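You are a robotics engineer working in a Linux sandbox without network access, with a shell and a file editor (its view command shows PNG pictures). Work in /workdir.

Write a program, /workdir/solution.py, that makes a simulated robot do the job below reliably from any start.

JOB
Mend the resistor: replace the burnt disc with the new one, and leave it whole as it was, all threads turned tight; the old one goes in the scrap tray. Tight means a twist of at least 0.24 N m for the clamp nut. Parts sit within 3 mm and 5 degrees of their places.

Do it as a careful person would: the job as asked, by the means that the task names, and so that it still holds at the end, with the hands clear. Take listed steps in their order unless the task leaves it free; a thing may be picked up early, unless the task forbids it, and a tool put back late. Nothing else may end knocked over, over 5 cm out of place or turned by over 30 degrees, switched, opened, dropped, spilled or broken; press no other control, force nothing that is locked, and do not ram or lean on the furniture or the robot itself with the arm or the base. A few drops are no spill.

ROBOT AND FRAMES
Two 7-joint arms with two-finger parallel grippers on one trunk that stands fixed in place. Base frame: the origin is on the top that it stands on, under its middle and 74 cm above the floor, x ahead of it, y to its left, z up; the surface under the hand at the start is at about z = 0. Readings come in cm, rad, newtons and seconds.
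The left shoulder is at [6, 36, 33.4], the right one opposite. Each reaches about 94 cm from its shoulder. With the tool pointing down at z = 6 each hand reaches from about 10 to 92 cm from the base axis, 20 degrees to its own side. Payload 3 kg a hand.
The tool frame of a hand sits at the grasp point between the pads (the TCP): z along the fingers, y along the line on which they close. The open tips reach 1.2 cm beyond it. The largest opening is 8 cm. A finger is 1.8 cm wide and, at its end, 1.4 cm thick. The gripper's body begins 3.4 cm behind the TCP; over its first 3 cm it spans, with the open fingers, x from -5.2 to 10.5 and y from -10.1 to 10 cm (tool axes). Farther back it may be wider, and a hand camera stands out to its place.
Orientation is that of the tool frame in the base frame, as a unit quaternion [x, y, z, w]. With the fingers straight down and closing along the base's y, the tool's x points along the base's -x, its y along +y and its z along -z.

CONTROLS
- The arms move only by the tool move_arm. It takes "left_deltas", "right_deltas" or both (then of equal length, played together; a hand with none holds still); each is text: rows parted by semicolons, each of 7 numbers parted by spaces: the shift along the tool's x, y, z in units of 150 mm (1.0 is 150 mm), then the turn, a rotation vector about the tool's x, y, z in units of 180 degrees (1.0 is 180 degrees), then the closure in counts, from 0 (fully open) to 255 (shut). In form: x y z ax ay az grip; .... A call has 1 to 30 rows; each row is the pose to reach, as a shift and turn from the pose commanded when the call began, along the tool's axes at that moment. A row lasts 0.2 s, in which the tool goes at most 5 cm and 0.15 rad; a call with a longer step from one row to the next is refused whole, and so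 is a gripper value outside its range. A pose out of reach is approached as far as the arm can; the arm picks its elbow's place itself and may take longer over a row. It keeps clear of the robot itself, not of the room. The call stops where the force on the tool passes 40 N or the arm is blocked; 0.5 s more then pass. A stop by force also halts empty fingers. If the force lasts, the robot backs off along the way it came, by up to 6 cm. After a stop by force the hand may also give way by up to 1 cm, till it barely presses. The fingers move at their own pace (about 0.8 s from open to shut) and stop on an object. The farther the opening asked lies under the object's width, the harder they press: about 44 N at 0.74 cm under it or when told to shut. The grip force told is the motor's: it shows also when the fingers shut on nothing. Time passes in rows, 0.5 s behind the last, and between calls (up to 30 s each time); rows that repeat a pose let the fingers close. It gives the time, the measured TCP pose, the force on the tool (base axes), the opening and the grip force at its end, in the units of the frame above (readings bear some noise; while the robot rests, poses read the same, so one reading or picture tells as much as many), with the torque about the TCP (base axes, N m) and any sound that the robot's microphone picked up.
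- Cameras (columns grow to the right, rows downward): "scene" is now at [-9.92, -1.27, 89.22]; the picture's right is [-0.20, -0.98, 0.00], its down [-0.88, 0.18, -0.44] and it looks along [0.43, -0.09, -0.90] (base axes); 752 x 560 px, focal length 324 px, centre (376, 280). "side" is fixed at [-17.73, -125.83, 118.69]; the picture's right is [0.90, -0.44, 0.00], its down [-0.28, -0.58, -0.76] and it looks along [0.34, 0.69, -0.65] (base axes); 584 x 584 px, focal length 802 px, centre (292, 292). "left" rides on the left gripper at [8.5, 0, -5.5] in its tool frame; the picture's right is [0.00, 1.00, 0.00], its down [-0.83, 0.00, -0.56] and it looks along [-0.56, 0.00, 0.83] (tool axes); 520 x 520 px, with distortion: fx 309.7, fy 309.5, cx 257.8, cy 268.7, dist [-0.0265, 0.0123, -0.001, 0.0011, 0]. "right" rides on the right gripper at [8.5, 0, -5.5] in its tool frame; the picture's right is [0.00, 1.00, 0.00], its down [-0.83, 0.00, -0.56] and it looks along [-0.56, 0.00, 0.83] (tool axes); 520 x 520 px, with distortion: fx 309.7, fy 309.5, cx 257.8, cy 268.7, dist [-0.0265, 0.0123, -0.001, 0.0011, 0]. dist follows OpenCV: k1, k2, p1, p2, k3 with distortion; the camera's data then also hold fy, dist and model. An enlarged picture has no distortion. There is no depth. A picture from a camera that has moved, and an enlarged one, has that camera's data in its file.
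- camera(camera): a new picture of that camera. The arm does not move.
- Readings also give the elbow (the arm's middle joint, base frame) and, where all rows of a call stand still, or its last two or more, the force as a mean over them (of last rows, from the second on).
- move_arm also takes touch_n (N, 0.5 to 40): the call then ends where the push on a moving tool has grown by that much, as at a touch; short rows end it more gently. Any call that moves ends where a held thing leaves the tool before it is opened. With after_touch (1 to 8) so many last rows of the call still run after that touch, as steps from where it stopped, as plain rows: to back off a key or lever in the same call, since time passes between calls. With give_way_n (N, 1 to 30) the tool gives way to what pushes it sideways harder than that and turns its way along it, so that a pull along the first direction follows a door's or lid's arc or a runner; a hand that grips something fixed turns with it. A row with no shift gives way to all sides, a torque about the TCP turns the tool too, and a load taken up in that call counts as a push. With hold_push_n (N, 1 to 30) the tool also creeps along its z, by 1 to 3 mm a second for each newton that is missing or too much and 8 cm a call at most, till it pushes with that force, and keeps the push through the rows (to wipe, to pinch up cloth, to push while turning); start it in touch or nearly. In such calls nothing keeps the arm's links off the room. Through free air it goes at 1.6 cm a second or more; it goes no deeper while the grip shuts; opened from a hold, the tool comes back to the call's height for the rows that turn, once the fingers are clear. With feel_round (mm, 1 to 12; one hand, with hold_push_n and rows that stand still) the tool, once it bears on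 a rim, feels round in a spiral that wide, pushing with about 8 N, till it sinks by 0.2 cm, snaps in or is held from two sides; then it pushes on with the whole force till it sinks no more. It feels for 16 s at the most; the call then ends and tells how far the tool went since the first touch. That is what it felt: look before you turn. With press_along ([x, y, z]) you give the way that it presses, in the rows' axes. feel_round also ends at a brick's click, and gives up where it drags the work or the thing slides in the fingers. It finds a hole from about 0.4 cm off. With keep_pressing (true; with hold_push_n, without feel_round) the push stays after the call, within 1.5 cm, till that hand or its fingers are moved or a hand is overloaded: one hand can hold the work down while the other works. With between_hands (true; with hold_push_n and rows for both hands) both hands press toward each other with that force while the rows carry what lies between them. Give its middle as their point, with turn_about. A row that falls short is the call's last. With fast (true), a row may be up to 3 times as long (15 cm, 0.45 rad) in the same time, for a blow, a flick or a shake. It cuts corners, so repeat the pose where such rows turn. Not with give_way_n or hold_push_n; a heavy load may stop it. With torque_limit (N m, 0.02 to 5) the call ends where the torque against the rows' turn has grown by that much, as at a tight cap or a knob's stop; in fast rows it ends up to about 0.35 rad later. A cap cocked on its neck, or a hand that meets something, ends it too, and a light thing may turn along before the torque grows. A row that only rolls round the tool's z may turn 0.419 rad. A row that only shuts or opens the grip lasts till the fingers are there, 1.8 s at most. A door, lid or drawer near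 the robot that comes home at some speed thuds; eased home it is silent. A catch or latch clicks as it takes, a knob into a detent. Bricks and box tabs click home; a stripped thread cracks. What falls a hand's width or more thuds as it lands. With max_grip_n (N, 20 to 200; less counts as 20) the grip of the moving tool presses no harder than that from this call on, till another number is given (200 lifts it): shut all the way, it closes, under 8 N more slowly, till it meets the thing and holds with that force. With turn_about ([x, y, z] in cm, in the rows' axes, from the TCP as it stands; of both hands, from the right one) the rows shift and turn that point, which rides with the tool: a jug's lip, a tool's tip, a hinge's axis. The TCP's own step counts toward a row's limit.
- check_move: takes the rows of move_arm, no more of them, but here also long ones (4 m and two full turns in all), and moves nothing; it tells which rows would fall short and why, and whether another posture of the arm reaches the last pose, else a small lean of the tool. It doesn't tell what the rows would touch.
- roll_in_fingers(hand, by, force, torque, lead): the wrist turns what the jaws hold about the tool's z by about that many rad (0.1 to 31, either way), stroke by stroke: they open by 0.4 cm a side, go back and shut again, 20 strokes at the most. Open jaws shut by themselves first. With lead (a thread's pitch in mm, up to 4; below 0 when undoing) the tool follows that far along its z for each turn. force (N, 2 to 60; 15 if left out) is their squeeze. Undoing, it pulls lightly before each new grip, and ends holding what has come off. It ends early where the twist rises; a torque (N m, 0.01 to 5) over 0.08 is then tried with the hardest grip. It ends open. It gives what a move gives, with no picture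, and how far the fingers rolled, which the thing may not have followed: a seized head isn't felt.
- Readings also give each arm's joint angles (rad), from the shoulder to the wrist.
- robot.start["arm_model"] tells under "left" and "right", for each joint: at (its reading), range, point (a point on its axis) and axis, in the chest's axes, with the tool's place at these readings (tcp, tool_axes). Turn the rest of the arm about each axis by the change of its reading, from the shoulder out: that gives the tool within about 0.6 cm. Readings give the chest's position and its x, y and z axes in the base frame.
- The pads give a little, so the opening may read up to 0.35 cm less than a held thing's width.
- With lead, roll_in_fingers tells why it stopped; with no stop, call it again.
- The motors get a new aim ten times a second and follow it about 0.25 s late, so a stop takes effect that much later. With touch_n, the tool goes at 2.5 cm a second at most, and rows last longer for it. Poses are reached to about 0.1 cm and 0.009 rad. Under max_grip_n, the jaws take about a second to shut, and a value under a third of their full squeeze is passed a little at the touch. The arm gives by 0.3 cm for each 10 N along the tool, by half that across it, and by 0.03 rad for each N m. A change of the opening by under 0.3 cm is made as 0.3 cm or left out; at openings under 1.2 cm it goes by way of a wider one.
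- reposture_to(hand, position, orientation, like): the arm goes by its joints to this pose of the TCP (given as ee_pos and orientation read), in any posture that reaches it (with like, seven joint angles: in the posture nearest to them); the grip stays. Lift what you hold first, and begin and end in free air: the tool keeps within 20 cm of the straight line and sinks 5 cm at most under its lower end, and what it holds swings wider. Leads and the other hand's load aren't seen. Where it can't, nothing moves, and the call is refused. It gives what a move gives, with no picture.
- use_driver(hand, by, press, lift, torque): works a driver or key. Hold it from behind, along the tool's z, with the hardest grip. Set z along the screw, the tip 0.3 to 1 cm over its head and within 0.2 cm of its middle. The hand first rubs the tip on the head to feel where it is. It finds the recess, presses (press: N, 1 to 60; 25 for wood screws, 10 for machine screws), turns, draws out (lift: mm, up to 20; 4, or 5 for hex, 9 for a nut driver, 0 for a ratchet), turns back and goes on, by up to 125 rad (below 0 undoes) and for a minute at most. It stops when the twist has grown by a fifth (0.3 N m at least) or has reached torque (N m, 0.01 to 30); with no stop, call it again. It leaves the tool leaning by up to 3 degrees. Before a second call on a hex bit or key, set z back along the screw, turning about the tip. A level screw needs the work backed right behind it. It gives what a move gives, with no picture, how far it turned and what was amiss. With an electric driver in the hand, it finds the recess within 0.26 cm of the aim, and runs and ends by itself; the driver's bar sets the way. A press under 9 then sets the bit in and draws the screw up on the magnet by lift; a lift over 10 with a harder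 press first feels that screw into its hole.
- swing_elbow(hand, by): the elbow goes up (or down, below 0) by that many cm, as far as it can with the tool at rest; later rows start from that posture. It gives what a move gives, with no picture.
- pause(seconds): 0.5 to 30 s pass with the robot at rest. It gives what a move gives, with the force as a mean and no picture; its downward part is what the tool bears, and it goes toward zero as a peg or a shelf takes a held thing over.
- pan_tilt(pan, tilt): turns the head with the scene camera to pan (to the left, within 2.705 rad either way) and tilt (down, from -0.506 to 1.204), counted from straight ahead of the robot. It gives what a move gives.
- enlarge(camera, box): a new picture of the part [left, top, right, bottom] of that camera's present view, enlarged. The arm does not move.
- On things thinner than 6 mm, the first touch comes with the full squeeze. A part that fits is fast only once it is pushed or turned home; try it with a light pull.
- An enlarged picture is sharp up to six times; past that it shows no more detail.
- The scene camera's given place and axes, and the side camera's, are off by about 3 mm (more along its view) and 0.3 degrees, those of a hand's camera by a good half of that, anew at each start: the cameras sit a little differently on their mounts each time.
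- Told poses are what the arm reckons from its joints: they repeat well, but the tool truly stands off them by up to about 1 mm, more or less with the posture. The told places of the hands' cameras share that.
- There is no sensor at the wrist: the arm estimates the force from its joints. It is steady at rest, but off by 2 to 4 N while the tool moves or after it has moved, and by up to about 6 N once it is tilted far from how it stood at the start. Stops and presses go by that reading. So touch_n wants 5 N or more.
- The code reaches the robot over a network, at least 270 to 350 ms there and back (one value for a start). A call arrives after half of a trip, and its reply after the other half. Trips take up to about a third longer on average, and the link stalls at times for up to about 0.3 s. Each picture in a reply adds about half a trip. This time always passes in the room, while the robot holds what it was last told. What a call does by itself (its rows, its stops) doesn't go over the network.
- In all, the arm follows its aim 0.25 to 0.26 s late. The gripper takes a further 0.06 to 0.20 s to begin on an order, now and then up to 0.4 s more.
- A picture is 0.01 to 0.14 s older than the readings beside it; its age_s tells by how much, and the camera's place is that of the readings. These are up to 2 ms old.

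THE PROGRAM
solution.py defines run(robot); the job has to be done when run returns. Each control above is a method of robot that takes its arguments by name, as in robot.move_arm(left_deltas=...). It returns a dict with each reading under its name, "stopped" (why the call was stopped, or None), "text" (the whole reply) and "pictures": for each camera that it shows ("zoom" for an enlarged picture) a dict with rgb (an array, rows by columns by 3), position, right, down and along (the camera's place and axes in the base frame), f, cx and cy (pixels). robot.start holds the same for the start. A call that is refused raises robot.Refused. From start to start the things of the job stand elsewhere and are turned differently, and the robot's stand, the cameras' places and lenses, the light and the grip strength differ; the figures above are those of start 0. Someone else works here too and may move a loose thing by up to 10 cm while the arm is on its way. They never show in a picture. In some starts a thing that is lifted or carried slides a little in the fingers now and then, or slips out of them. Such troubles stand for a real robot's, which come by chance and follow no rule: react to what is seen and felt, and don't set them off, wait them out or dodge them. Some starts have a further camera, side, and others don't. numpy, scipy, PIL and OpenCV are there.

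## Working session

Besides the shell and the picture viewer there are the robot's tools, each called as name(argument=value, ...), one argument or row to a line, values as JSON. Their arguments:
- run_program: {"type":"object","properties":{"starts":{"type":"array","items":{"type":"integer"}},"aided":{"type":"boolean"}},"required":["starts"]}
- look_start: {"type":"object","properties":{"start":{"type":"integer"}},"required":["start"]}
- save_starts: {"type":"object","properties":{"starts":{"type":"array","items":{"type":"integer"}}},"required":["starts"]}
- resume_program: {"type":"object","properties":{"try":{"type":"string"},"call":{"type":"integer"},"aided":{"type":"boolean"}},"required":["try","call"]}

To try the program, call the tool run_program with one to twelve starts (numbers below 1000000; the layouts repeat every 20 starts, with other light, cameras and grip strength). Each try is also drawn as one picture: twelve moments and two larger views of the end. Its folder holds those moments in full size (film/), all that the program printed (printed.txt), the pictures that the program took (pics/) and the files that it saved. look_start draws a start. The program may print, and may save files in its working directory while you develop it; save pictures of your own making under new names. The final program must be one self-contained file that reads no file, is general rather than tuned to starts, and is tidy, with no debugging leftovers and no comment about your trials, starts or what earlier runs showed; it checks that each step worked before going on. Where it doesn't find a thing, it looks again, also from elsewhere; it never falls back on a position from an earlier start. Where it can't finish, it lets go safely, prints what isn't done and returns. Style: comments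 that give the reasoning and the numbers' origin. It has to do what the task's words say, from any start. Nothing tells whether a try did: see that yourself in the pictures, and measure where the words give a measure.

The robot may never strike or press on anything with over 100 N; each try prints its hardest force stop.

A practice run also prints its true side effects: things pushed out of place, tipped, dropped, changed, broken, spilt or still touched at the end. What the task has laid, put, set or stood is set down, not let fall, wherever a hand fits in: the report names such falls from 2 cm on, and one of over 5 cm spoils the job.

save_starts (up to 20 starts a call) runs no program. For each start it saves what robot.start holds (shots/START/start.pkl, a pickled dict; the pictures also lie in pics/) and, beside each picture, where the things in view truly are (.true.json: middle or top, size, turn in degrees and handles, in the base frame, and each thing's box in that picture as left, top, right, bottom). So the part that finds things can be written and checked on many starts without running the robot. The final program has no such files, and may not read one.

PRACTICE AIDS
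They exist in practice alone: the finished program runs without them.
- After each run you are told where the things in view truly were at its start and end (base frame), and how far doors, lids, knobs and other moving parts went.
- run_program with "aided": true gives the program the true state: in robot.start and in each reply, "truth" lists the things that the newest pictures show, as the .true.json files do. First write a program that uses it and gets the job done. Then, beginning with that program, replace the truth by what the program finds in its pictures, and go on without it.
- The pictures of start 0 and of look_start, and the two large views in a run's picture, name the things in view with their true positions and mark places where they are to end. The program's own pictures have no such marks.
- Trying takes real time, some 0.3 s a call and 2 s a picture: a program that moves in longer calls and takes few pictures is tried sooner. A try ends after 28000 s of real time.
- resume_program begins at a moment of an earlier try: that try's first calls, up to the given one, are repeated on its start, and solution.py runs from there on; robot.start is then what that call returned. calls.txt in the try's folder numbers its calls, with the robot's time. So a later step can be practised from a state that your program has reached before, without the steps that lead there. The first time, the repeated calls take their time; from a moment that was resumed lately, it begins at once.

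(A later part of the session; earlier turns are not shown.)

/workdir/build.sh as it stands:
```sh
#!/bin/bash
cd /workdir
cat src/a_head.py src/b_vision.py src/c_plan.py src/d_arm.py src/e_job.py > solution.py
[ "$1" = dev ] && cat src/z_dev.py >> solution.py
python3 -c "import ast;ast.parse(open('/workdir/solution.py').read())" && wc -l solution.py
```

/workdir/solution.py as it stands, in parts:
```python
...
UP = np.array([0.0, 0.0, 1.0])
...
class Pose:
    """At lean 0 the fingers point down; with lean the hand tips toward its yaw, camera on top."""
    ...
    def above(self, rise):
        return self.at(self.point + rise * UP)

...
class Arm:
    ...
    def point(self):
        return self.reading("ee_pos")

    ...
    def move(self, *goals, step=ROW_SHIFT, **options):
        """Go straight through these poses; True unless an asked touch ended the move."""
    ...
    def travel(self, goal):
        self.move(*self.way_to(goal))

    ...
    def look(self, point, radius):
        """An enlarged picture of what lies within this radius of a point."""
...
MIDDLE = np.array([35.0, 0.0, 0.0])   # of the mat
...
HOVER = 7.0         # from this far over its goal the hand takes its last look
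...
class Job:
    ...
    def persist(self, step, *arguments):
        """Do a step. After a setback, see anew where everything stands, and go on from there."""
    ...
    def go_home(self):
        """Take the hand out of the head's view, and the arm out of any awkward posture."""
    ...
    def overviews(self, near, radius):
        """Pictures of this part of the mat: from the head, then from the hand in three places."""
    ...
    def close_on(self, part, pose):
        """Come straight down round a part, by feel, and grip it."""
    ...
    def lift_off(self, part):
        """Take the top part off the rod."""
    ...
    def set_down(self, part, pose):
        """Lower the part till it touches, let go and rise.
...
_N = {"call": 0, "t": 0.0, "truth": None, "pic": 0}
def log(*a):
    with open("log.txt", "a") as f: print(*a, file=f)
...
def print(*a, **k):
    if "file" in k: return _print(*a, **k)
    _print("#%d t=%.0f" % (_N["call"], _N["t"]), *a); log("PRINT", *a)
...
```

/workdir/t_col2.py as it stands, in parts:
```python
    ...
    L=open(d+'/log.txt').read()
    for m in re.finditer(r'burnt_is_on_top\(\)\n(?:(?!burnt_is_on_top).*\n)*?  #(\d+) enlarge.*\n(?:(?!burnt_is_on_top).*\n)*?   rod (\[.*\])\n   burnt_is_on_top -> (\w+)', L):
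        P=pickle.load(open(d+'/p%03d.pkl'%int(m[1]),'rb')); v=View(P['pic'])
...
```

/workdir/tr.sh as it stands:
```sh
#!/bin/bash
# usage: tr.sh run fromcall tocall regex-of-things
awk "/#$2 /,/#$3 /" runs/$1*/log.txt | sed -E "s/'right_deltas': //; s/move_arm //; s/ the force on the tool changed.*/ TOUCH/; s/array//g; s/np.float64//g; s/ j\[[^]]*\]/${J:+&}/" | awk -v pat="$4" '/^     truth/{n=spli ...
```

run_program(
  starts=[1,2,4,9,13,19,6,10],
  aided=true,
)

```text
start 1: the program ran to its end; ended at 505 s after 273 calls; force stops 0; side effects: none; picture: runs/056_start1/film.png
truly, at the start (base frame, cm): blue disc middle [31.0, -10.5, 6.1], turned -90.0 degrees; cooling fin middle [31.0, -10.5, 7.9], turned -90.0 degrees; new disc middle [20.8, 7.2, 1.5], turned -10.0 degrees; cooling fin middle [31.0, -10.5, 11.5], turned -90.0 degrees; blue disc middle [31.0, -10.5, 13.3], turned -90.0 degrees; brass pressure plate middle [31.0, -10.5, 15.0], turned -90.0 degrees; clamp nut middle [31.0, -10.5, 16.5], turned -90.0 degrees; burnt disc middle [31.0, -10.5, 9.7], turned -90.0 degrees; pulse scrap top [33.0, -39.5, 0.4], turned -90.0 degrees; leaflet middle [54.8, -6.7, 13.3], turned -91.0 degrees; scrap tray middle [33.0, -39.5, 1.5], turned -90.0 degrees
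truly, at the end (base frame, cm): blue disc middle [31.3, -10.5, 6.1], turned -89.0 degrees; cooling fin middle [31.3, -10.5, 7.9], turned -89.0 degrees; new disc middle [20.8, 7.2, 1.5], turned -10.0 degrees; cooling fin middle [31.3, -10.5, 11.5], turned -89.0 degrees; blue disc middle [31.3, -10.5, 13.3], turned -89.0 degrees; brass pressure plate middle [31.3, -10.5, 15.0], turned -89.0 degrees; clamp nut middle [31.2, -10.5, 16.5], turned -26.0 degrees; burnt disc middle [31.3, -10.5, 9.7], turned -89.0 degrees; pulse scrap top [33.0, -39.5, 0.4], turned -90.0 degrees
#105 t=215 inverted []
#171 t=339 mounted [([31.1, -10.5, 17.2], 0)]
#269 t=494 tight [([31.2, -10.5, 16.5], 0)]
#273 t=505 The resistor is mended, and the burnt disc is in the scrap tray.
#273 t=505 end

start 2: the program ran to its end; ended at 666 s after 305 calls; force stops 0; side effects: none; picture: runs/056_start2/film.png
truly, at the start (base frame, cm): blue disc middle [26.0, -5.5, 6.1], turned -90.0 degrees; cooling fin middle [26.0, -5.5, 7.9], turned -90.0 degrees; new disc middle [19.2, 22.8, 1.5], turned 30.0 degrees; cooling fin middle [26.0, -5.5, 11.5], turned -90.0 degrees; blue disc middle [26.0, -5.5, 13.3], turned -90.0 degrees; brass pressure plate middle [26.0, -5.5, 15.0], turned -90.0 degrees; clamp nut middle [26.0, -5.5, 16.5], turned -90.0 degrees; burnt disc middle [26.0, -5.5, 9.7], turned -90.0 degrees; pulse scrap top [28.0, -34.5, 0.4], turned -90.0 degrees; leaflet middle [52.5, -15.7, 13.3], turned -76.0 degrees; scrap tray middle [28.0, -34.5, 1.5], turned -90.0 degrees
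truly, at the end (base frame, cm): blue disc middle [26.0, -5.5, 6.1], turned -90.0 degrees; cooling fin middle [26.0, -5.5, 7.9], turned -90.0 degrees; new disc middle [19.2, 22.8, 1.5], turned 30.0 degrees; cooling fin middle [26.0, -5.5, 11.5], turned -88.0 degrees; blue disc middle [26.0, -5.5, 13.3], turned -88.0 degrees; brass pressure plate middle [26.0, -5.5, 15.0], turned -88.0 degrees; clamp nut middle [16.5, 4.3, 1.6], turned 10.0 degrees; burnt disc middle [26.0, -5.5, 9.7], turned -90.0 degrees; pulse scrap top [28.0, -34.5, 0.4], turned -90.0 degrees
#98 t=206 Setback: the fingers did not get round the clamp nut.
#127 t=278 Setback: the clamp nut could not be found.
#151 t=328 Setback: the hand cannot get at the clamp nut.
#180 t=391 Setback: the clamp nut could not be found.
#210 t=457 Setback: the clamp nut could not be found.
#240 t=522 Setback: the clamp nut could not be found.
#270 t=588 Setback: the clamp nut could not be found.
#300 t=654 Setback: the clamp nut could not be found.
#305 t=665 Stopped: a step failed 8 times. Not done: the clamp nut is not on the rod; the new disc is not on the rod; the burnt disc is not in the tray; the nut is not known to be tight.
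#305 t=665 end

start 4: the program ran to its end; ended at 716 s after 321 calls; force stops 0; side effects: none; picture: runs/056_start4/film.png
truly, at the start (base frame, cm): blue disc middle [31.0, -0.5, 6.1], turned -90.0 degrees; cooling fin middle [31.0, -0.5, 7.9], turned -90.0 degrees; new disc middle [26.2, 24.8, 1.5], turned -33.0 degrees; cooling fin middle [31.0, -0.5, 11.5], turned -90.0 degrees; blue disc middle [31.0, -0.5, 13.3], turned -90.0 degrees; brass pressure plate middle [31.0, -0.5, 15.0], turned -90.0 degrees; clamp nut middle [31.0, -0.5, 16.5], turned -90.0 degrees; burnt disc middle [31.0, -0.5, 9.7], turned -90.0 degrees; pulse scrap top [33.0, -29.5, 0.4], turned -90.0 degrees; leaflet middle [55.8, 1.8, 13.3], turned -86.0 degrees; scrap tray middle [33.0, -29.5, 1.5], turned -90.0 degrees
truly, at the end (base frame, cm): blue disc middle [31.0, -0.5, 6.1], turned -90.0 degrees; cooling fin middle [31.0, -0.5, 7.9], turned -90.0 degrees; new disc middle [26.2, 24.8, 1.5], turned -33.0 degrees; cooling fin middle [31.0, -0.5, 11.5], turned -90.0 degrees; blue disc middle [31.0, -0.5, 13.3], turned -90.0 degrees; brass pressure plate middle [31.1, -0.5, 15.0], turned -90.0 degrees; clamp nut middle [6.6, 4.2, 1.6], turned -94.0 degrees; burnt disc middle [31.0, -0.5, 9.7], turned -90.0 degrees; pulse scrap top [33.0, -29.5, 0.4], turned -90.0 degrees
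#78 t=146 Setback: the part slipped out of the fingers.
#112 t=228 Setback: the clamp nut could not be found.
#146 t=308 Setback: the clamp nut could not be found.
#180 t=387 Setback: the clamp nut could not be found.
#214 t=466 Setback: the clamp nut could not be found.
#248 t=546 Setback: the clamp nut could not be found.
#282 t=625 Setback: the clamp nut could not be found.
#316 t=705 Setback: the clamp nut could not be found.
#321 t=716 Stopped: a step failed 8 times. Not done: the clamp nut is not on the rod; the new disc is not on the rod; the burnt disc is not in the tray; the nut is not known to be tight.
#321 t=716 end

start 9: the program ran to its end; ended at 580 s after 302 calls; force stops 0; side effects: none; picture: runs/056_start9/film.png
truly, at the start (base frame, cm): blue disc middle [26.0, -0.5, 6.1], turned -90.0 degrees; cooling fin middle [26.0, -0.5, 7.9], turned -90.0 degrees; new disc middle [26.5, 19.7, 1.5], turned -20.0 degrees; cooling fin middle [26.0, -0.5, 11.5], turned -90.0 degrees; blue disc middle [26.0, -0.5, 13.3], turned -90.0 degrees; brass pressure plate middle [26.0, -0.5, 15.0], turned -90.0 degrees; clamp nut middle [26.0, -0.5, 16.5], turned -90.0 degrees; burnt disc middle [26.0, -0.5, 9.7], turned -90.0 degrees; pulse scrap top [28.0, -29.5, 0.4], turned -90.0 degrees; leaflet middle [49.9, -11.1, 13.3], turned -89.0 degrees
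truly, at the end (base frame, cm): blue disc middle [26.0, -0.5, 6.1], turned -90.0 degrees; cooling fin middle [26.0, -0.5, 7.9], turned -90.0 degrees; new disc middle [26.5, 19.7, 1.5], turned -20.0 degrees; cooling fin middle [26.0, -0.5, 11.5], turned -90.0 degrees; blue disc middle [26.0, -0.5, 13.3], turned -90.0 degrees; brass pressure plate middle [26.0, -0.5, 15.0], turned -91.0 degrees; clamp nut middle [26.0, -0.5, 16.5], turned 66.0 degrees; burnt disc middle [26.0, -0.5, 9.7], turned -90.0 degrees; pulse scrap top [28.0, -29.5, 0.4], turned -90.0 degrees
#75 t=149 Setback: the part slipped out of the fingers.
#146 t=308 inverted [([40.7, 29.6, 1.0], 180)]
#201 t=418 mounted [([26.0, -0.5, 17.2], 0)]
#299 t=573 tight [([26.0, -0.5, 16.5], 0)]
#302 t=580 The resistor is mended, and the burnt disc is in the scrap tray.
#302 t=580 end

start 13: the program ran to its end; ended at 482 s after 277 calls; force stops 0; side effects: none; picture: runs/056_start13/film.png
truly, at the start (base frame, cm): blue disc middle [26.0, 4.5, 6.1], turned -90.0 degrees; cooling fin middle [26.0, 4.5, 7.9], turned -90.0 degrees; new disc middle [34.8, 36.5, 1.5], turned -1.0 degrees; cooling fin middle [26.0, 4.5, 11.5], turned -90.0 degrees; blue disc middle [26.0, 4.5, 13.3], turned -90.0 degrees; brass pressure plate middle [26.0, 4.5, 15.0], turned -90.0 degrees; clamp nut middle [26.0, 4.5, 16.5], turned -90.0 degrees; burnt disc middle [26.0, 4.5, 9.7], turned -90.0 degrees; pulse scrap top [28.0, -24.5, 0.4], turned -90.0 degrees; leaflet middle [52.6, -1.1, 13.3], turned -97.0 degrees; spares dish middle [34.8, 36.5, 0.8], turned -91.0 degrees
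truly, at the end (base frame, cm): blue disc middle [26.1, 4.6, 6.1], turned -90.0 degrees; cooling fin middle [26.1, 4.6, 7.9], turned -90.0 degrees; new disc middle [34.8, 36.5, 1.5], turned -1.0 degrees; cooling fin middle [26.1, 4.6, 11.5], turned -90.0 degrees; blue disc middle [26.1, 4.6, 13.3], turned -90.0 degrees; brass pressure plate middle [26.1, 4.6, 15.0], turned -90.0 degrees; clamp nut middle [26.1, 4.6, 16.5], turned -11.0 degrees; burnt disc middle [26.1, 4.6, 9.7], turned -90.0 degrees; pulse scrap top [28.0, -24.5, 0.4], turned -90.0 degrees
#116 t=209 inverted []
#176 t=324 mounted [([26.1, 4.6, 17.2], 0)]
#274 t=475 tight [([26.1, 4.6, 16.5], 0)]
#277 t=482 The resistor is mended, and the burnt disc is in the scrap tray.
#277 t=482 end

start 19: the program ran to its end; ended at 665 s after 363 calls; force stops 0; side effects: none; picture: runs/056_start19/film.png
truly, at the start (base frame, cm): blue disc middle [21.0, 4.5, 6.1], turned -90.0 degrees; cooling fin middle [21.0, 4.5, 7.9], turned -90.0 degrees; new disc middle [23.0, 32.2, 1.5], turned -32.0 degrees; cooling fin middle [21.0, 4.5, 11.5], turned -90.0 degrees; blue disc middle [21.0, 4.5, 13.3], turned -90.0 degrees; brass pressure plate middle [21.0, 4.5, 15.0], turned -90.0 degrees; clamp nut middle [21.0, 4.5, 16.5], turned -90.0 degrees; burnt disc middle [21.0, 4.5, 9.7], turned -90.0 degrees; pulse scrap top [23.0, -24.5, 0.4], turned -90.0 degrees; leaflet middle [51.5, 6.4, 13.3], turned -90.0 degrees; spares dish middle [23.0, 32.2, 0.8], turned -122.0 degrees
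truly, at the end (base frame, cm): blue disc middle [21.2, 4.5, 6.1], turned -92.0 degrees; cooling fin middle [21.2, 4.5, 7.9], turned -92.0 degrees; new disc middle [23.0, 32.2, 1.5], turned -32.0 degrees; cooling fin middle [21.2, 4.5, 11.5], turned -92.0 degrees; blue disc middle [21.2, 4.5, 13.3], turned -92.0 degrees; brass pressure plate middle [21.2, 4.5, 15.0], turned -92.0 degrees; clamp nut middle [21.2, 4.5, 16.5], turned -8.0 degrees; burnt disc middle [21.2, 4.5, 9.7], turned -92.0 degrees; pulse scrap top [23.0, -24.5, 0.4], turned -90.0 degrees
#77 t=153 Setback: something lies where the clamp nut was to go.
#109 t=213 inverted [([51.0, -35.3, 1.0], 180)]
#169 t=318 Setback: the clamp nut does not get to the rod.
#253 t=468 Setback: the clamp nut does not get to the rod.
#278 t=527 mounted [([21.0, 4.5, 17.2], 0)]
#360 t=658 tight [([21.2, 4.5, 16.5], 0)]
#363 t=664 The resistor is mended, and the burnt disc is in the scrap tray.
#363 t=664 end

start 6: the program ran to its end; ended at 723 s after 389 calls; force stops 0; side effects: none; picture: runs/056_start6/film.png
truly, at the start (base frame, cm): blue disc middle [31.0, 4.5, 6.1], turned -90.0 degrees; cooling fin middle [31.0, 4.5, 7.9], turned -90.0 degrees; new disc middle [42.2, 25.6, 1.5], turned 34.0 degrees; cooling fin middle [31.0, 4.5, 11.5], turned -90.0 degrees; blue disc middle [31.0, 4.5, 13.3], turned -90.0 degrees; brass pressure plate middle [31.0, 4.5, 15.0], turned -90.0 degrees; clamp nut middle [31.0, 4.5, 16.5], turned -90.0 degrees; burnt disc middle [31.0, 4.5, 9.7], turned -90.0 degrees; pulse scrap top [33.0, -24.5, 0.4], turned -90.0 degrees; leaflet middle [55.5, -7.3, 13.3], turned -97.0 degrees; spares dish middle [42.2, 25.6, 0.8], turned -56.0 degrees
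truly, at the end (base frame, cm): blue disc middle [31.1, 4.5, 6.1], turned -92.0 degrees; cooling fin middle [31.1, 4.5, 7.9], turned -92.0 degrees; new disc middle [42.2, 25.6, 1.5], turned 34.0 degrees; cooling fin middle [31.1, 4.5, 11.5], turned -92.0 degrees; blue disc middle [31.1, 4.5, 13.3], turned -93.0 degrees; brass pressure plate middle [31.1, 4.6, 15.0], turned -93.0 degrees; clamp nut middle [31.1, 4.6, 16.5], turned -117.0 degrees; burnt disc middle [31.1, 4.5, 9.7], turned -92.0 degrees; pulse scrap top [33.0, -24.5, 0.4], turned -90.0 degrees
#110 t=210 inverted [([21.0, 19.4, 1.0], 180)]
#116 t=224 Setback: the fingers did not get round the clamp nut.
#126 t=254 Setback: the clamp nut is not where it was.
#154 t=318 mounted [([31.0, 4.5, 17.2], 180)]
#244 t=469 Setback: the nut is not down on the plate.
#273 t=515 Setback: the nut is not down on the plate.
#303 t=567 Setback: the nut is not down on the plate.
#341 t=628 Setback: the nut is not down on the plate.
#363 t=670 Setback: the nut is not down on the plate.
#385 t=712 tight [([31.1, 4.6, 16.5], 180)]
#389 t=722 The resistor is mended, and the burnt disc is in the scrap tray.
#389 t=722 end

start 10: the program ran to its end; ended at 686 s after 305 calls; force stops 0; side effects: none; picture: runs/056_start10/film.png
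truly, at the start (base frame, cm): blue disc middle [31.0, -0.5, 6.1], turned -90.0 degrees; cooling fin middle [31.0, -0.5, 7.9], turned -90.0 degrees; new disc middle [22.3, 28.9, 1.5], turned -30.0 degrees; cooling fin middle [31.0, -0.5, 11.5], turned -90.0 degrees; blue disc middle [31.0, -0.5, 13.3], turned -90.0 degrees; brass pressure plate middle [31.0, -0.5, 15.0], turned -90.0 degrees; clamp nut middle [31.0, -0.5, 16.5], turned -90.0 degrees; burnt disc middle [31.0, -0.5, 9.7], turned -90.0 degrees; pulse scrap top [33.0, -29.5, 0.4], turned -90.0 degrees; leaflet middle [57.8, 4.7, 13.3], turned -83.0 degrees
truly, at the end (base frame, cm): blue disc middle [31.0, -0.5, 6.1], turned -90.0 degrees; cooling fin middle [31.0, -0.5, 7.9], turned -90.0 degrees; new disc middle [22.3, 28.9, 1.5], turned -30.0 degrees; cooling fin middle [31.0, -0.5, 11.5], turned -90.0 degrees; blue disc middle [31.0, -0.5, 13.3], turned -90.0 degrees; brass pressure plate middle [31.0, -0.5, 15.0], turned -90.0 degrees; clamp nut middle [21.2, 14.1, 1.6], turned -82.0 degrees; burnt disc middle [31.0, -0.5, 9.7], turned -90.0 degrees; pulse scrap top [33.0, -29.5, 0.4], turned -90.0 degrees
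#90 t=178 Setback: the arm was stopped (stopped in row 1 (right hand): the arm was blocked (hand on something outside); the commanded pose is now the measured one).
#120 t=254 Setback: the clamp nut could not be found.
#150 t=324 Setback: the clamp nut could not be found.
#180 t=396 Setback: the clamp nut could not be found.
#210 t=465 Setback: the clamp nut could not be found.
#240 t=535 Setback: the clamp nut could not be found.
#270 t=605 Setback: the clamp nut could not be found.
#300 t=675 Setback: the clamp nut could not be found.
#305 t=686 Stopped: a step failed 8 times. Not done: the clamp nut is not on the rod; the new disc is not on the rod; the burnt disc is not in the tray; the nut is not known to be tight.
#305 t=686 end
```

```bash
cd /workdir && echo START2; W=200 ./tr.sh 056_start2 76 99 "clamp nut" | grep -v "^  #.*check_move" | head -70; echo START10; J=1 W=260 ./tr.sh 056_start10 78 92 "clamp nut" | head -50
```

```text
START2
  #76 166.9 {'6 rows'} p[15.67, 6.46, 8.7] F[1.6, 1.6, 1.2] Tz 0.14 w3.18  
        T; clamp nut [15.7, 6.4, 8.0] -80.0 t1
  #77 enlarge {'camera': 'right', 'box': [174, 134, 341, 302]} 
        T; clamp nut [15.7, 6.3, 8.0] -80.0 t1
set_down(clamp nut, Pose(point=([16.03,  4.48,  1.65]), yaw=(100.68387591066997), lean=0.0))
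  #78 168.7 {'2 rows'} p[16.05, 4.42, 5.14] F[-0.3, 0.1, 1.7] Tz -0.06 w3.18  
        T; clamp nut [16.0, 4.3, 4.4] -81.0 t0
  #79 170.7 {'1 rows', 'touch_n': 6.0} p[15.97, 4.48, 2.41] F[1.0, 1.0, 0.1] Tz -0.02 w3.18  
        T; clamp nut [16.0, 4.4, 1.7] -80.0 t0
  #80 172.7 {'8 rows', 'touch_n': 6.0} p[16.01, 4.52, 1.65] F[-0.7, 0.2, 2.7] Tz 0.04 w3.18 stopped in row 6 (right hand): TOUCH
        T; clamp nut [16.0, 4.4, 1.0] -80.0 t0
  #81 174.0 {'1 rows'} p[16.01, 4.51, 1.65] F[-0.6, 0.2, 2.4] Tz 0.04 w4.68  
  #82 175.3 {'2 rows'} p[16.06, 4.41, 8.64] F[-1.0, 0.8, 0.2] Tz -0.02 w4.68  
locate(clamp nut)
  #83 enlarge {'camera': 'right', 'box': [177, 183, 341, 347]} 
     fits [([16.032, 4.403, 0.043], (0.96)), ([16.032, 4.403, 0.043], (0.96))]
     fits [([16.008, 4.484, -0.038], (0.76)), ([16.008, 4.484, -0.038], (0.76))]
   -> mat [16.03  4.4   0.  ]
  #84 177.6 {'4 rows'} p[15.94, 4.43, 8.73] F[1.4, -1.1, 1.0] Tz -0.11 w4.68  
close_on(clamp nut, Pose(point=([16.03,  4.4 ,  1.65]), yaw=(100.80017227021472), lean=-25.0))
  #85 178.7 {'1 rows'} p[16.04, 4.38, 8.71] F[-0.2, 0.3, 0.1] Tz -0.1 w4.68  
  #86 182.4 {'2 rows', 'touch_n': 6.0} p[16.09, 4.39, 1.67] F[0.2, 1.3, 2.7] Tz -0.03 w4.68  
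  #87 184.4 {'1 rows'} p[16.12, 4.41, 1.58] F[0.2, 0.7, 3.4] Tz -0.01 w3.21  
        T; clamp nut [16.1, 4.4, 1.0] -79.0 t1
set_down(clamp nut, Pose(point=([16.03,  4.4 ,  2.  ]), yaw=(100.80017227021472), lean=52.0))
  #88 187.5 {'11 rows'} p[16.05, 4.48, 5.49] F[-1.4, 1.1, 2.4] Tz 0.08 w3.21  
        T; clamp nut [16.1, 3.9, 5.3] -80.0 t77
  #89 189.4 {'1 rows', 'touch_n': 6.0} p[16.05, 4.35, 2.7] F[0.3, 0.7, 1.7] Tz -0.08 w3.21  
        T; clamp nut [16.1, 3.8, 2.5] -77.0 t77
  #90 191.7 {'8 rows', 'touch_n': 6.0} p[15.96, 4.4, 1.92] F[-0.4, 1.3, 2.3] Tz -0.02 w3.21 stopped in row 7 (right hand): TOUCH
        T; clamp nut [16.1, 3.8, 1.8] -77.0 t77
  #91 192.9 {'1 rows'} p[15.97, 4.4, 1.91] F[-0.2, 1.3, 2.1] Tz 0.0 w4.71  
        T; clamp nut [16.5, 4.3, 1.6] 10.0 t90
  #92 194.2 {'2 rows'} p[16.05, 4.32, 9.03] F[-0.3, 1.5, -0.5] Tz 0.07 w4.71  
  #93 197.2 {'10 rows'} p[16.3, 3.46, 8.68] F[-0.8, 0.6, 0.1] Tz -0.12 w4.71  
close_on(clamp nut, Pose(point=([16.22,  3.42,  1.65]), yaw=(100.80017227021472), lean=-25.0))
  #94 198.3 {'1 rows'} p[16.16, 3.42, 8.63] F[0.8, 0.0, 0.8] Tz 0.02 w4.71  
  #95 202.0 {'2 rows', 'touch_n': 6.0} p[16.21, 3.49, 2.46] F[0.5, -0.3, -2.3] Tz 0.15 w4.71 stopped in row 2 (right hand): TOUCH
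  #96 203.3 {'1 rows', 'touch_n': 6.0} p[16.19, 3.44, 2.29] F[1.0, 1.7, 1.5] Tz -0.04 w4.71 stopped in row 1 (right hand): TOUCH
  #97 204.7 {'1 rows', 'touch_n': 6.0} p[16.17, 3.45, 2.02] F[2.4, 1.7, 0.9] Tz 0.03 w4.71 stopped in row 1 (right hand): TOUCH
  #98 205.9 {'1 rows', 'touch_n': 6.0} p[16.19, 3.5, 2.02] F[0.3, -0.4, 0.3] Tz -0.09 w4.71 stopped in row 1 (right hand): TOUCH
PRINT Setback: the fingers did not get round the clamp nut.
free_the_hand()
  #99 207.5 {'1 rows'} p[16.19, 3.48, 2.04] F[-1.3, 3.3, 1.5] Tz 0.1 w6.81  
START10
  #78 154.8 {'1 rows', 'touch_n': 6.0} p[20.9, 14.55, 2.4] F[0.4, -1.3, -0.8] Tz 0.28 w3.18 j[-1.08 -0.72  2.44  2.2   0.93  0.56 -2.65]  
        T; clamp nut [21.0, 14.5, 1.6] 8.0 t0
  #79 157.0 {'8 rows', 'touch_n': 6.0} p[20.92, 14.53, 1.72] F[-0.1, -0.7, 1.0] Tz 0.33 w3.18 j[-1.09 -0.73  2.46  2.19  0.94  0.55 -2.65] stopped in row 6 (right hand): TOUCH
        T; clamp nut [21.0, 14.5, 1.0] 8.0 t0
  #80 158.3 {'1 rows'} p[20.92, 14.52, 1.71] F[-0.4, -0.4, 0.4] Tz 0.33 w4.69 j[-1.09 -0.73  2.46  2.19  0.94  0.55 -2.65]  
  #81 159.5 {'2 rows'} p[20.89, 14.49, 8.6] F[-0.7, -0.3, -0.5] Tz -0.04 w4.69 j[-0.95 -0.58  2.29  2.25  0.78  0.64 -2.54]  
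locate(clamp nut)
  #82 enlarge {'camera': 'right', 'box': [174, 180, 340, 346]} 
     fits [([20.954, 14.59, 0.04], (0.95)), ([20.954, 14.59, 0.04], (0.95))]
     fits [([20.902, 14.566, -0.001], (0.62)), ([21.043, 14.611, 0.207], (0.59))]
   -> mat [20.95 14.59  0.  ]
  #83 161.9 {'4 rows'} p[20.96, 14.64, 8.75] F[-2.7, -1.8, -0.6] Tz 0.1 w4.69 j[-1.26 -0.6   2.42  2.07  0.89  1.08 -2.72]  
close_on(clamp nut, Pose(point=([20.95, 14.59,  1.65]), yaw=(188.60403082941218), lean=-25.0))
  #84 163.0 {'1 rows'} p[21.0, 14.57, 8.74] F[-1.2, -1.0, -0.1] Tz 0.15 w4.69 j[-1.26 -0.6   2.42  2.07  0.9   1.08 -2.72]  
  #85 166.7 {'2 rows', 'touch_n': 6.0} p[21.0, 14.62, 1.61] F[-0.2, -2.1, -0.1] Tz 0.21 w4.69 j[-1.33 -0.76  2.5   2.02  1.02  1.03 -2.81]  
  #86 168.5 {'1 rows'} p[20.99, 14.62, 1.63] F[-0.3, -1.9, -0.3] Tz 0.21 w3.18 j[-1.32 -0.76  2.5   2.02  1.02  1.03 -2.81]  
        T; clamp nut [21.0, 14.6, 1.0] 8.0 t0
set_down(clamp nut, Pose(point=([20.95, 14.59,  2.  ]), yaw=(188.60403082941218), lean=52.0))
  #87 171.1 {'11 rows'} p[20.9, 14.62, 5.69] F[0.0, -0.5, -1.1] Tz -0.01 w3.18 j[-0.91 -0.67  2.36  2.33  0.53  0.29 -2.21]  
        T; clamp nut [21.4, 14.7, 5.2] 8.0 t43
  #88 174.5 {'5 rows', 'touch_n': 6.0} p[20.97, 14.58, 3.34] F[-0.8, 1.0, -0.7] Tz 0.16 w3.18 j[-1.   -0.71  2.43  2.25 -1.1   0.4  -0.67]  
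        T; clamp nut [21.6, 14.7, 3.1] 7.0 t71
  #89 177.2 {'11 rows', 'touch_n': 6.0} p[20.96, 14.62, 1.98] F[-0.1, -0.4, 0.8] Tz 0.03 w3.18 j[-1.06 -0.73  2.52  2.21 -1.22  0.51 -0.53] stopped in row 10 (right hand): TOUCH
        T; clamp nut [21.7, 14.7, 1.8] 8.0 t76
  #90 178.2 {'1 rows'} p[20.94, 14.62, 1.97] F[0.1, -0.1, 0.5] Tz 0.02 w4.69 j[-1.06 -0.73  2.52  2.21 -1.22  0.51 -0.53] stopped in row 1 (right hand): the arm was blocked (hand on something outside); the commanded pose is now the measured one ['stops so far:
        T; clamp nut [21.2, 14.1, 1.6] -82.0 t90
PRINT Setback: the arm was stopped (stopped in row 1 (right hand): the arm was blocked (hand on something outside); the commanded pose is now the measured one).
free_the_hand()
  #91 179.4 {'1 rows'} p[20.94, 14.62, 1.97] F[0.0, 0.0, 0.2] Tz 0.01 w6.89 j[-1.06 -0.73  2.52  2.21 -1.22  0.51 -0.53]  ['stops so far: 1']
survey()
go_home()
  #92 check_move {'11 rows'} every row is in reach
```

```bash
cd /workdir && for k in 1 6 9 13 19; do echo START$k; W=170 ./tr.sh 056_start$k 75 280 "clamp nut" | grep -E -A4 "^locate" | grep -E "fits|T;|enlarge|->" | sed -E 's/\), \(\[.*//; s/enlarge.*//' | paste -s -d' ' | sed 's/  */ /g; s/ #/\n#/g' ; done; echo;  W=200 ./tr.sh 056_start6 110 150 "clamp nut" | grep -v "^  #.*check_move" | head -90
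```

```text
START1

#86 fits [([26.067, 19.42, 0.164], (0.99) fits [([26.08, 19.422, 0.152], (0.52) -> mat [26.07 19.42 0. ]
#105 fits [([26.237, 19.468, -0.389], (0.89) fits [([26.257, 19.462, -0.005], (0.72) -> mat [26.24 19.47 -0.39]
#108 fits [([26.275, 19.52, 0.001], (0.56) fits [([26.229, 19.509, 0.027], (0.81) -> mat [26.23 19.51 0. ]
#120 fits [([26.108, 19.498, -0.357], (0.86) fits [([26.187, 19.486, 0.013], (0.82) -> mat [26.11 19.5 -0.36]
#123 fits [([25.856, 19.499, 0.488], (0.52) fits [([26.21, 19.49, -0.007], (0.79) -> mat [26.21 19.49 0. ]
#135 fits [([26.251, 19.446, 0.011], (0.56) fits [([26.221, 19.446, 0.015], (0.85) -> mat [26.22 19.45 0. ]
#154 fits [([26.195, 19.455, -0.031], (0.97) fits [([26.195, 19.454, 0.383], (0.73) -> mat [26.2 19.46 0. ]
#157 fits [([26.084, 19.478, 0.176], (0.97) fits [([25.888, 19.472, 0.44], (0.59) -> mat [26.08 19.48 0. ]
#82 fits [([20.954, 14.59, 0.04], (0.95) fits [([20.902, 14.566, -0.001], (0.62) -> mat [20.95 14.59 0. ]
#94 fits [([51.11, -40.416, -0.014], (0.95) fits [([51.144, -40.444, -0.04], (0.51) -> mat [ 51.11 -40.42 0. ]
#116 fits [([51.305, -40.287, -0.4], (0.88) fits [([51.312, -40.29, -0.01], (0.71) -> mat [ 51.31 -40.29 -0.4 ]
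#120 fits [([51.265, -40.271, 0.02], (0.55) fits [([51.344, -40.34, 0.15], (0.76) -> mat [ 51.34 -40.34 0. ]
#140 fits [([51.058, -40.481, 0.022], (0.55) fits [([51.066, -40.496, -0.0], (0.77) -> mat [ 51.07 -40.5 0. ]
#159 fits [([51.409, -40.601, -0.015], (0.94) fits [([51.416, -40.602, 0.372], (0.67) -> mat [ 51.41 -40.6 0. ]
#163 fits [([51.386, -40.628, -0.01], (0.96) fits [([51.247, -40.481, -0.257], (0.51) -> mat [ 51.39 -40.63 0. ]
#90 fits [([50.981, -35.396, 0.211], (0.97) fits [([50.967, -35.376, 0.237], (0.46) -> mat [ 50.98 -35.4 0. ]
#109 fits [([50.994, -35.39, -0.382], (0.86) fits [([51.008, -35.401, 0.012], (0.69) -> mat [ 50.99 -35.39 -0.38]
#112 fits [([50.95, -35.39, 0.012], (0.48) fits [([50.885, -35.266, 0.22], (0.78) -> mat [ 50.89 -35.27 0. ]
#124 fits [([51.272, -35.527, -0.398], (0.79) fits [([51.207, -35.454, 0.252], (0.77) -> mat [ 51.27 -35.53 -0.4 ]
#127 fits [([51.157, -35.422, 0.312], (0.45) fits [([51.196, -35.467, 0.238], (0.78) -> mat [ 51.2 -35.47 0. ]
#139 fits [([51.121, -35.683, -0.384], (0.8) fits [([51.086, -35.632, 0.211], (0.77) -> mat [ 51.12 -35.68 -0.38]
#142 fits [([51.175, -35.764, 0.009], (0.5) fits [([51.081, -35.644, 0.213], (0.78) -> mat [ 51.08 -35.64 0. ]
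#154 fits [([51.024, -35.693, -0.363], (0.78) fits [([50.995, -35.667, 0.197], (0.75) -> mat [ 51.02 -35.69 -0.36]
#157 fits [([51.075, -35.784, 0.002], (0.46) fits [([51.063, -35.733, 0.05], (0.77) -> mat [ 51.06 -35.73 0. ]
#169 fits [([51.013, -35.34, -0.381], (0.82) fits [([50.979, -35.307, 0.193], (0.78) -> mat [ 51.01 -35.34 -0.38]
#177 fits [([51.071, -35.374, 0.042], (0.5) fits [([50.951, -35.356, 0.205], (0.78) -> mat [ 50.95 -35.36 0. ]
#189 fits [([51.143, -35.597, -0.39], (0.82) fits [([51.166, -35.633, 0.027], (0.77) -> mat [ 51.14 -35.6 -0.39]
#192 fits [([51.214, -35.633, 0.023], (0.49) fits [([51.14, -35.564, 0.197], (0.76) -> mat [ 51.14 -35.56 0. ]
#204 fits [([51.001, -35.715, -0.398], (0.81) fits [([50.969, -35.671, 0.188], (0.76) -> mat [ 51. -35.71 -0.4 ]
#207 fits [([51.061, -35.711, 0.012], (0.51) fits [([51.055, -35.707, 0.033], (0.76) -> mat [ 51.05 -35.71 0. ]
#219 fits [([51.094, -35.557, -0.394], (0.8) fits [([51.122, -35.592, 0.027], (0.77) -> mat [ 51.09 -35.56 -0.39]
#222 fits [([51.118, -35.618, 0.018], (0.5) fits [([51.104, -35.585, 0.039], (0.75) -> mat [ 51.1 -35.59 0. ]
#234 fits [([50.732, -35.808, 0.05], (0.47) fits [([50.674, -35.752, 0.181], (0.77) -> mat [ 50.67 -35.75 0. ]
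#253 fits [([50.795, -35.838, 0.0], (0.93) fits [([50.776, -35.821, 0.615], (0.71) -> mat [ 50.79 -35.84 0. ]
#261 fits [([50.648, -35.791, 0.183], (0.98) fits [([50.931, -35.852, -0.262], (0.47) -> mat [ 50.65 -35.79 0. ]
START6

#91 fits [([20.851, 19.438, 0.219], (0.93) fits [([20.999, 19.544, -0.024], (0.42) -> mat [20.85 19.44 0. ]
#110 fits [([21.014, 19.46, -0.385], (0.87) fits [([21.025, 19.466, 0.01], (0.68) -> mat [21.01 19.46 -0.38]
#113 fits [([21.023, 19.478, 0.023], (0.49) fits [([20.908, 19.404, 0.208], (0.78) -> mat [20.91 19.4 0. ]
#126 fits [([18.506, 17.0, 0.0], (0.01) fits [([20.908, 19.404, 0.0], (0.0)
#140 fits [([14.383, 14.332, -0.405], (0.8) fits [([14.305, 14.33, 0.233], (0.77) -> mat [14.38 14.33 -0.41]
START9

#107 fits [([35.755, 26.216, 0.019], (0.95) fits [([35.836, 26.249, -0.063], (0.47) -> mat [35.75 26.22 0. ]
#127 fits [([40.933, 29.439, -0.0], (0.98) fits [([40.881, 29.479, -0.054], (0.52) -> mat [40.93 29.44 0. ]
#146 fits [([40.601, 29.602, -0.374], (0.87) fits [([40.602, 29.601, 0.007], (0.71) -> mat [40.6 29.6 -0.37]
#149 fits [([40.661, 29.545, 0.017], (0.52) fits [([40.655, 29.558, -0.013], (0.75) -> mat [40.65 29.56 0. ]
#167 fits [([40.94, 29.591, -0.221], (0.58) fits [([41.123, 29.458, 0.115], (0.76) -> mat [41.12 29.46 0. ]
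#186 fits [([40.992, 29.601, 0.01], (0.95) fits [([41.009, 29.594, 0.616], (0.7) -> mat [40.99 29.6 0. ]
#189 fits [([41.024, 29.536, 0.028], (0.95) fits [([41.126, 29.491, 0.205], (0.46) -> mat [41.02 29.54 0. ]
START13

#94 fits [([51.11, -40.416, -0.014], (0.95) fits [([51.144, -40.444, -0.04], (0.51) -> mat [ 51.11 -40.42 0. ]
#116 fits [([51.305, -40.287, -0.4], (0.88) fits [([51.312, -40.29, -0.01], (0.71) -> mat [ 51.31 -40.29 -0.4 ]
#120 fits [([51.265, -40.271, 0.02], (0.55) fits [([51.344, -40.34, 0.15], (0.76) -> mat [ 51.34 -40.34 0. ]
#140 fits [([51.058, -40.481, 0.022], (0.55) fits [([51.066, -40.496, -0.0], (0.77) -> mat [ 51.07 -40.5 0. ]
#159 fits [([51.409, -40.601, -0.015], (0.94) fits [([51.416, -40.602, 0.372], (0.67) -> mat [ 51.41 -40.6 0. ]
#163 fits [([51.386, -40.628, -0.01], (0.96) fits [([51.247, -40.481, -0.257], (0.51) -> mat [ 51.39 -40.63 0. ]
START19

#90 fits [([50.981, -35.396, 0.211], (0.97) fits [([50.967, -35.376, 0.237], (0.46) -> mat [ 50.98 -35.4 0. ]
#109 fits [([50.994, -35.39, -0.382], (0.86) fits [([51.008, -35.401, 0.012], (0.69) -> mat [ 50.99 -35.39 -0.38]
#112 fits [([50.95, -35.39, 0.012], (0.48) fits [([50.885, -35.266, 0.22], (0.78) -> mat [ 50.89 -35.27 0. ]
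#124 fits [([51.272, -35.527, -0.398], (0.79) fits [([51.207, -35.454, 0.252], (0.77) -> mat [ 51.27 -35.53 -0.4 ]
#127 fits [([51.157, -35.422, 0.312], (0.45) fits [([51.196, -35.467, 0.238], (0.78) -> mat [ 51.2 -35.47 0. ]
#139 fits [([51.121, -35.683, -0.384], (0.8) fits [([51.086, -35.632, 0.211], (0.77) -> mat [ 51.12 -35.68 -0.38]
#142 fits [([51.175, -35.764, 0.009], (0.5) fits [([51.081, -35.644, 0.213], (0.78) -> mat [ 51.08 -35.64 0. ]
#154 fits [([51.024, -35.693, -0.363], (0.78) fits [([50.995, -35.667, 0.197], (0.75) -> mat [ 51.02 -35.69 -0.36]
#157 fits [([51.075, -35.784, 0.002], (0.46) fits [([51.063, -35.733, 0.05], (0.77) -> mat [ 51.06 -35.73 0. ]
#169 fits [([51.013, -35.34, -0.381], (0.82) fits [([50.979, -35.307, 0.193], (0.78) -> mat [ 51.01 -35.34 -0.38]
#177 fits [([51.071, -35.374, 0.042], (0.5) fits [([50.951, -35.356, 0.205], (0.78) -> mat [ 50.95 -35.36 0. ]
#189 fits [([51.143, -35.597, -0.39], (0.82) fits [([51.166, -35.633, 0.027], (0.77) -> mat [ 51.14 -35.6 -0.39]
#192 fits [([51.214, -35.633, 0.023], (0.49) fits [([51.14, -35.564, 0.197], (0.76) -> mat [ 51.14 -35.56 0. ]
#204 fits [([51.001, -35.715, -0.398], (0.81) fits [([50.969, -35.671, 0.188], (0.76) -> mat [ 51. -35.71 -0.4 ]
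#207 fits [([51.061, -35.711, 0.012], (0.51) fits [([51.055, -35.707, 0.033], (0.76) -> mat [ 51.05 -35.71 0. ]
#219 fits [([51.094, -35.557, -0.394], (0.8) fits [([51.122, -35.592, 0.027], (0.77) -> mat [ 51.09 -35.56 -0.39]
#222 fits [([51.118, -35.618, 0.018], (0.5) fits [([51.104, -35.585, 0.039], (0.75) -> mat [ 51.1 -35.59 0. ]
#234 fits [([50.732, -35.808, 0.05], (0.47) fits [([50.674, -35.752, 0.181], (0.77) -> mat [ 50.67 -35.75 0. ]
#253 fits [([50.795, -35.838, 0.0], (0.93) fits [([50.776, -35.821, 0.615], (0.71) -> mat [ 50.79 -35.84 0. ]
#261 fits [([50.648, -35.791, 0.183], (0.98) fits [([50.931, -35.852, -0.262], (0.47) -> mat [ 50.65 -35.79 0. ]

  #110 enlarge {'camera': 'right', 'box': [183, 313, 334, 464]} 
        T; clamp nut [21.0, 19.4, 1.0] 46.0 t180
     fits [([21.014, 19.46, -0.385], (0.87)), ([21.026, 19.466, -0.559], (0.81))]
     fits [([21.025, 19.466, 0.01], (0.68)), ([21.025, 19.466, 0.01], (0.68))]
   -> mat [21.01 19.46 -0.38]
PRINT inverted [([21.0, 19.4, 1.0], 180)]
#110 t=210
bring(clamp nut, rod)
pick_up(clamp nut, 0.0)
  #112 216.7 {'15 rows'} p[20.97, 19.5, 8.32] F[-0.8, 1.0, 0.8] Tz -0.07 w4.67  
locate(clamp nut)
  #113 enlarge {'camera': 'right', 'box': [174, 184, 341, 351]} 
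     fits [([21.023, 19.478, 0.023], (0.49)), ([21.023, 19.478, 0.023], (0.49))]
     fits [([20.908, 19.404, 0.208], (0.78)), ([20.984, 19.453, 0.052], (0.74))]
   -> mat [20.91 19.4   0.  ]
close_on(clamp nut, Pose(point=([20.91, 19.4 ,  1.45]), yaw=(27.300773749625307), lean=0.0))
  #114 219.3 {'1 rows'} p[21.03, 19.36, 8.19] F[-0.2, 1.3, 0.8] Tz -0.16 w4.67  
  #115 222.9 {'2 rows', 'touch_n': 6.0} p[20.85, 19.4, 1.42] F[-0.7, 0.7, 0.6] Tz -0.04 w4.67  
        T; clamp nut [14.4, 14.3, 1.0] 52.0 t180
  #116 224.5 {'1 rows'} p[20.86, 19.4, 1.43] F[-0.8, 0.7, 0.5] Tz -0.04 w0.0  
PRINT Setback: the fingers did not get round the clamp nut.
free_the_hand()
  #117 226.4 {'1 rows'} p[20.86, 19.39, 1.42] F[-0.8, 0.7, 0.6] Tz -0.04 w6.85  
survey()
go_home()
  #119 232.6 {'23 rows'} p[31.99, -35.76, 38.59] F[-0.9, -0.5, 1.0] Tz -0.25 w6.85  
  #120 235.2 {'8 rows'} p[35.97, -53.98, 44.07] F[-1.6, 0.7, 0.4] Tz -0.05 w6.85  
  #121 241.4 reposture_to {'hand': 'right', 'position': [36.0, -54.0, 44.0], 'like': [0.257, 0.3, 0.108, 1.56, -0.033, 1.283, 0.368], 'orientation': [0.0, 1.0, 0.0, 6.123233995736766e-17]} p[35.99, -5
  #122 enlarge {'camera': 'scene', 'box': [119, 140, 577, 481]} 
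    Solid(centre=([30.7,  4. ,  0. ]), yaw=(0.0), size=(10.0, 13.0, 1.0), radius=0.0, hollow=False) Solid(centre=([ 32.8, -25. ,   0. ]), yaw=(-1.0), size=(12.0, 13.0, 3.0), radius=0.0, hollow=True) S
#122 t=241
bring(clamp nut, rod)
pick_up(clamp nut, 0.0)
  #124 249.7 {'23 rows'} p[22.35, 13.29, 24.18] F[-1.3, -0.5, 1.5] Tz -0.04 w4.75  
  #125 253.7 {'6 rows'} p[21.0, 19.52, 8.6] F[-1.7, -0.4, 0.9] Tz -0.07 w4.75  
locate(clamp nut)
  #126 enlarge {'camera': 'right', 'box': [172, 179, 337, 345]} 
     fits [([18.506, 17.0, 0.0], (0.01)), ([20.908, 19.404, 0.0], (0.0))]
     fits [([20.908, 19.404, 0.0], (0.0)), ([18.508, 17.304, 0.0], (0.0))]
PRINT Setback: the clamp nut is not where it was.
free_the_hand()
  #127 255.7 {'1 rows'} p[20.98, 19.51, 8.55] F[-0.7, 0.4, 0.5] Tz -0.19 w6.85  
survey()
go_home()
  #129 261.6 {'23 rows'} p[32.62, -38.64, 39.66] F[-0.3, 0.6, 0.8] Tz -0.24 w6.85  
  #130 263.9 {'7 rows'} p[36.08, -53.97, 44.07] F[-1.0, 0.8, 0.8] Tz -0.03 w6.85  
  #131 269.6 reposture_to {'hand': 'right', 'position': [36.0, -54.0, 44.0], 'like': [0.257, 0.3, 0.108, 1.56, -0.033, 1.283, 0.368], 'orientation': [0.0, 1.0, 0.0, 6.123233995736766e-17]} p[35.99, -5
  #132 enlarge {'camera': 'scene', 'box': [119, 140, 577, 481]} 
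    Solid(centre=([30.7,  4. ,  0. ]), yaw=(0.0), size=(10.0, 13.0, 1.0), radius=0.0, hollow=False) Solid(centre=([ 32.8, -25. ,   0. ]), yaw=(-1.0), size=(12.0, 13.0, 3.0), radius=0.0, hollow=True) S
#132 t=270
bring(clamp nut, rod)
search(clamp nut)
go_home()
  #134 275.0 {'11 rows'} p[36.0, -53.98, 44.04] F[0.2, 0.6, 0.0] Tz -0.06 w6.85  
  #135 276.0 reposture_to {'hand': 'right', 'position': [36.0, -54.0, 44.0], 'like': [0.257, 0.3, 0.108, 1.56, -0.033, 1.283, 0.368], 'orientation': [0.0, 1.0, 0.0, 6.123233995736766e-17]} p[36.0, -53
  #136 enlarge {'camera': 'scene', 'box': [195, 307, 363, 432]} 
     fits [([13.963, 13.767, 0.5], (0.75)), ([14.232, 13.937, -0.538], (0.75))]
   -> mat [13.96 13.77  0.5 ]
pick_up(clamp nut, 0.0)
  #138 283.9 {'23 rows'} p[15.84, 8.1, 24.11] F[0.0, -0.8, 1.0] Tz -0.1 w4.75  
  #139 285.9 {'6 rows'} p[13.96, 13.93, 9.07] F[0.1, 0.1, 1.2] Tz 0.11 w4.75  
locate(clamp nut)
  #140 enlarge {'camera': 'right', 'box': [174, 179, 334, 339]} 
     fits [([14.383, 14.332, -0.405], (0.8)), ([14.433, 14.333, -0.487], (0.75))]
     fits [([14.305, 14.33, 0.233], (0.77)), ([14.402, 14.336, 0.063], (0.76))]
   -> mat [14.38 14.33 -0.41]
close_on(clamp nut, Pose(point=([14.38, 14.33,  1.24]), yaw=(-2.699226250374693), lean=0.0))
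  #141 287.8 {'1 rows'} p[14.42, 14.24, 9.03] F[-0.7, -0.4, 1.7] Tz -0.27 w4.75  
  #142 291.8 {'2 rows', 'touch_n': 6.0} p[14.4, 14.34, 1.29] F[-0.6, 0.0, 2.4] Tz -0.07 w4.75  
  #143 293.6 {'1 rows'} p[14.39, 14.33, 1.28] F[0.3, -0.2, 0.7] Tz -0.04 w3.32  
mount(clamp nut)
pose_at_rod(clamp nut, 15.6)
   pose_at_rod -> Pose(point=([31.01,  4.49, 17.25]), yaw=(240.3007737496253), lean=0.0)
  #144 299.1 {'23 rows'} p[23.32, 7.85, 22.41] F[-1.6, 0.2, -0.8] Tz -0.09 w3.32  
        T; clamp nut [23.3, 7.8, 22.1] -171.0 t180
  #145 303.2 {'16 rows'} p[29.94, 2.76, 22.55] F[-1.2, 0.8, 1.1] Tz -0.11 w3.32  
        T; clamp nut [30.0, 2.8, 22.2] -65.0 t179
measure_rod()
  #146 enlarge {'camera': 'right', 'box': [154, 120, 364, 330]} 
     fits [([31.016, 4.535, 0.009], (0.98)), ([31.016, 4.535, 0.009], (0.98))]
     refine [31.014, 4.551, 0.0] [0.0, 0.0, 1.0] 0.93
   rod [31.014, 4.551, 0.0]
measure_grip(clamp nut)
  #147 enlarge {'camera': 'right', 'box': [166, 291, 351, 476]} 
     fits [([29.99, 2.913, 20.906], (0.79)), ([29.977, 2.889, 20.879], (0.79))]
     refine [29.982, 2.899, 20.866] [-0.005, -0.008, 1.0] 0.77
   measure_grip -> (([ 0.15, -0.04,  1.64]), (0.19828322176191174))
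  #148 305.6 {'1 rows'} p[30.98, 4.39, 21.23] F[-1.4, 0.7, 0.5] Tz 0.04 w3.32  
        T; clamp nut [31.0, 4.4, 20.9] -64.0 t179
  #149 306.7 {'1 rows'} p[31.0, 4.42, 19.18] F[-0.3, -0.3, 0.6] Tz 0.05 w3.32  
```

```bash
cd /workdir && cat > src/t_side.py <<'EOF'


# test: clearances of the leaning hand, then pictures of the nut on its side
def _test_mend(self):
    self.persist(self.get_ready); self.persist(self.calibrate)
    nut, arm = self.nut, self.arm
    self.lift_off(nut)
    spot = np.array([54.0, -42.0, 0.0]); yaw = -45.0
    arm.travel(Pose(spot + 9 * UP, yaw, 0.0))
    self.set_down(nut, Pose(spot + 1.65 * UP, yaw, 0.0))
    probe = spot + np.array([-2.0, -7.0, 0])
    arm.move(Pose(probe + 9 * UP, yaw, 0.0))
    for lean in (-36, -32, -28, -24, 48, 52, 56, 60, 64):
        arm.move(Pose(probe + 5 * UP, yaw, lean))
        arm.move(Pose(probe + 0.8 * UP, yaw, lean), step=0.15, touch_n=7)
        print("lean", lean, "touch at", arm.point[2], arm.reply["stopped"][:70] if arm.reply["stopped"] else None)
        arm.move(Pose(probe + 5 * UP, yaw, lean), touch_n=20)
    arm.move(Pose(probe + 9 * UP, yaw, 0.0))
    grip = Pose(spot + 1.65 * UP, yaw, -25.0)
    arm.move(grip.above(HOVER)); self.close_on(nut, grip)
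    self.set_down(nut, Pose(spot + 2 * UP, yaw, 52.0))
    for y, lean in ((-45, 52), (-45, 0), (-45, -25), (-15, 37), (-15, 0), (15, 0), (45, 0), (45, -25), (75, 0), (75, 37), (105, 0), (135, 0), (135, -25), (165, 0), (195, 0)):
        arm.move(Pose(spot + 8.65 * UP, y, lean))
        arm.look(spot + UP, 4.2); log("SIDEPIC", _N["call"], y, lean)
    for near, reach in ((spot + [5, 4, 0], 16.0), (MIDDLE, 48.0)):
        for view in self.overviews(near, reach): log("FARPIC", _N["call"])
    self.go_home()
Job.mend = _test_mend
EOF
./build.sh dev && cat src/t_side.py >> solution.py && python3 -c "import solution" && echo ok
```

```text
1494 solution.py
ok
```

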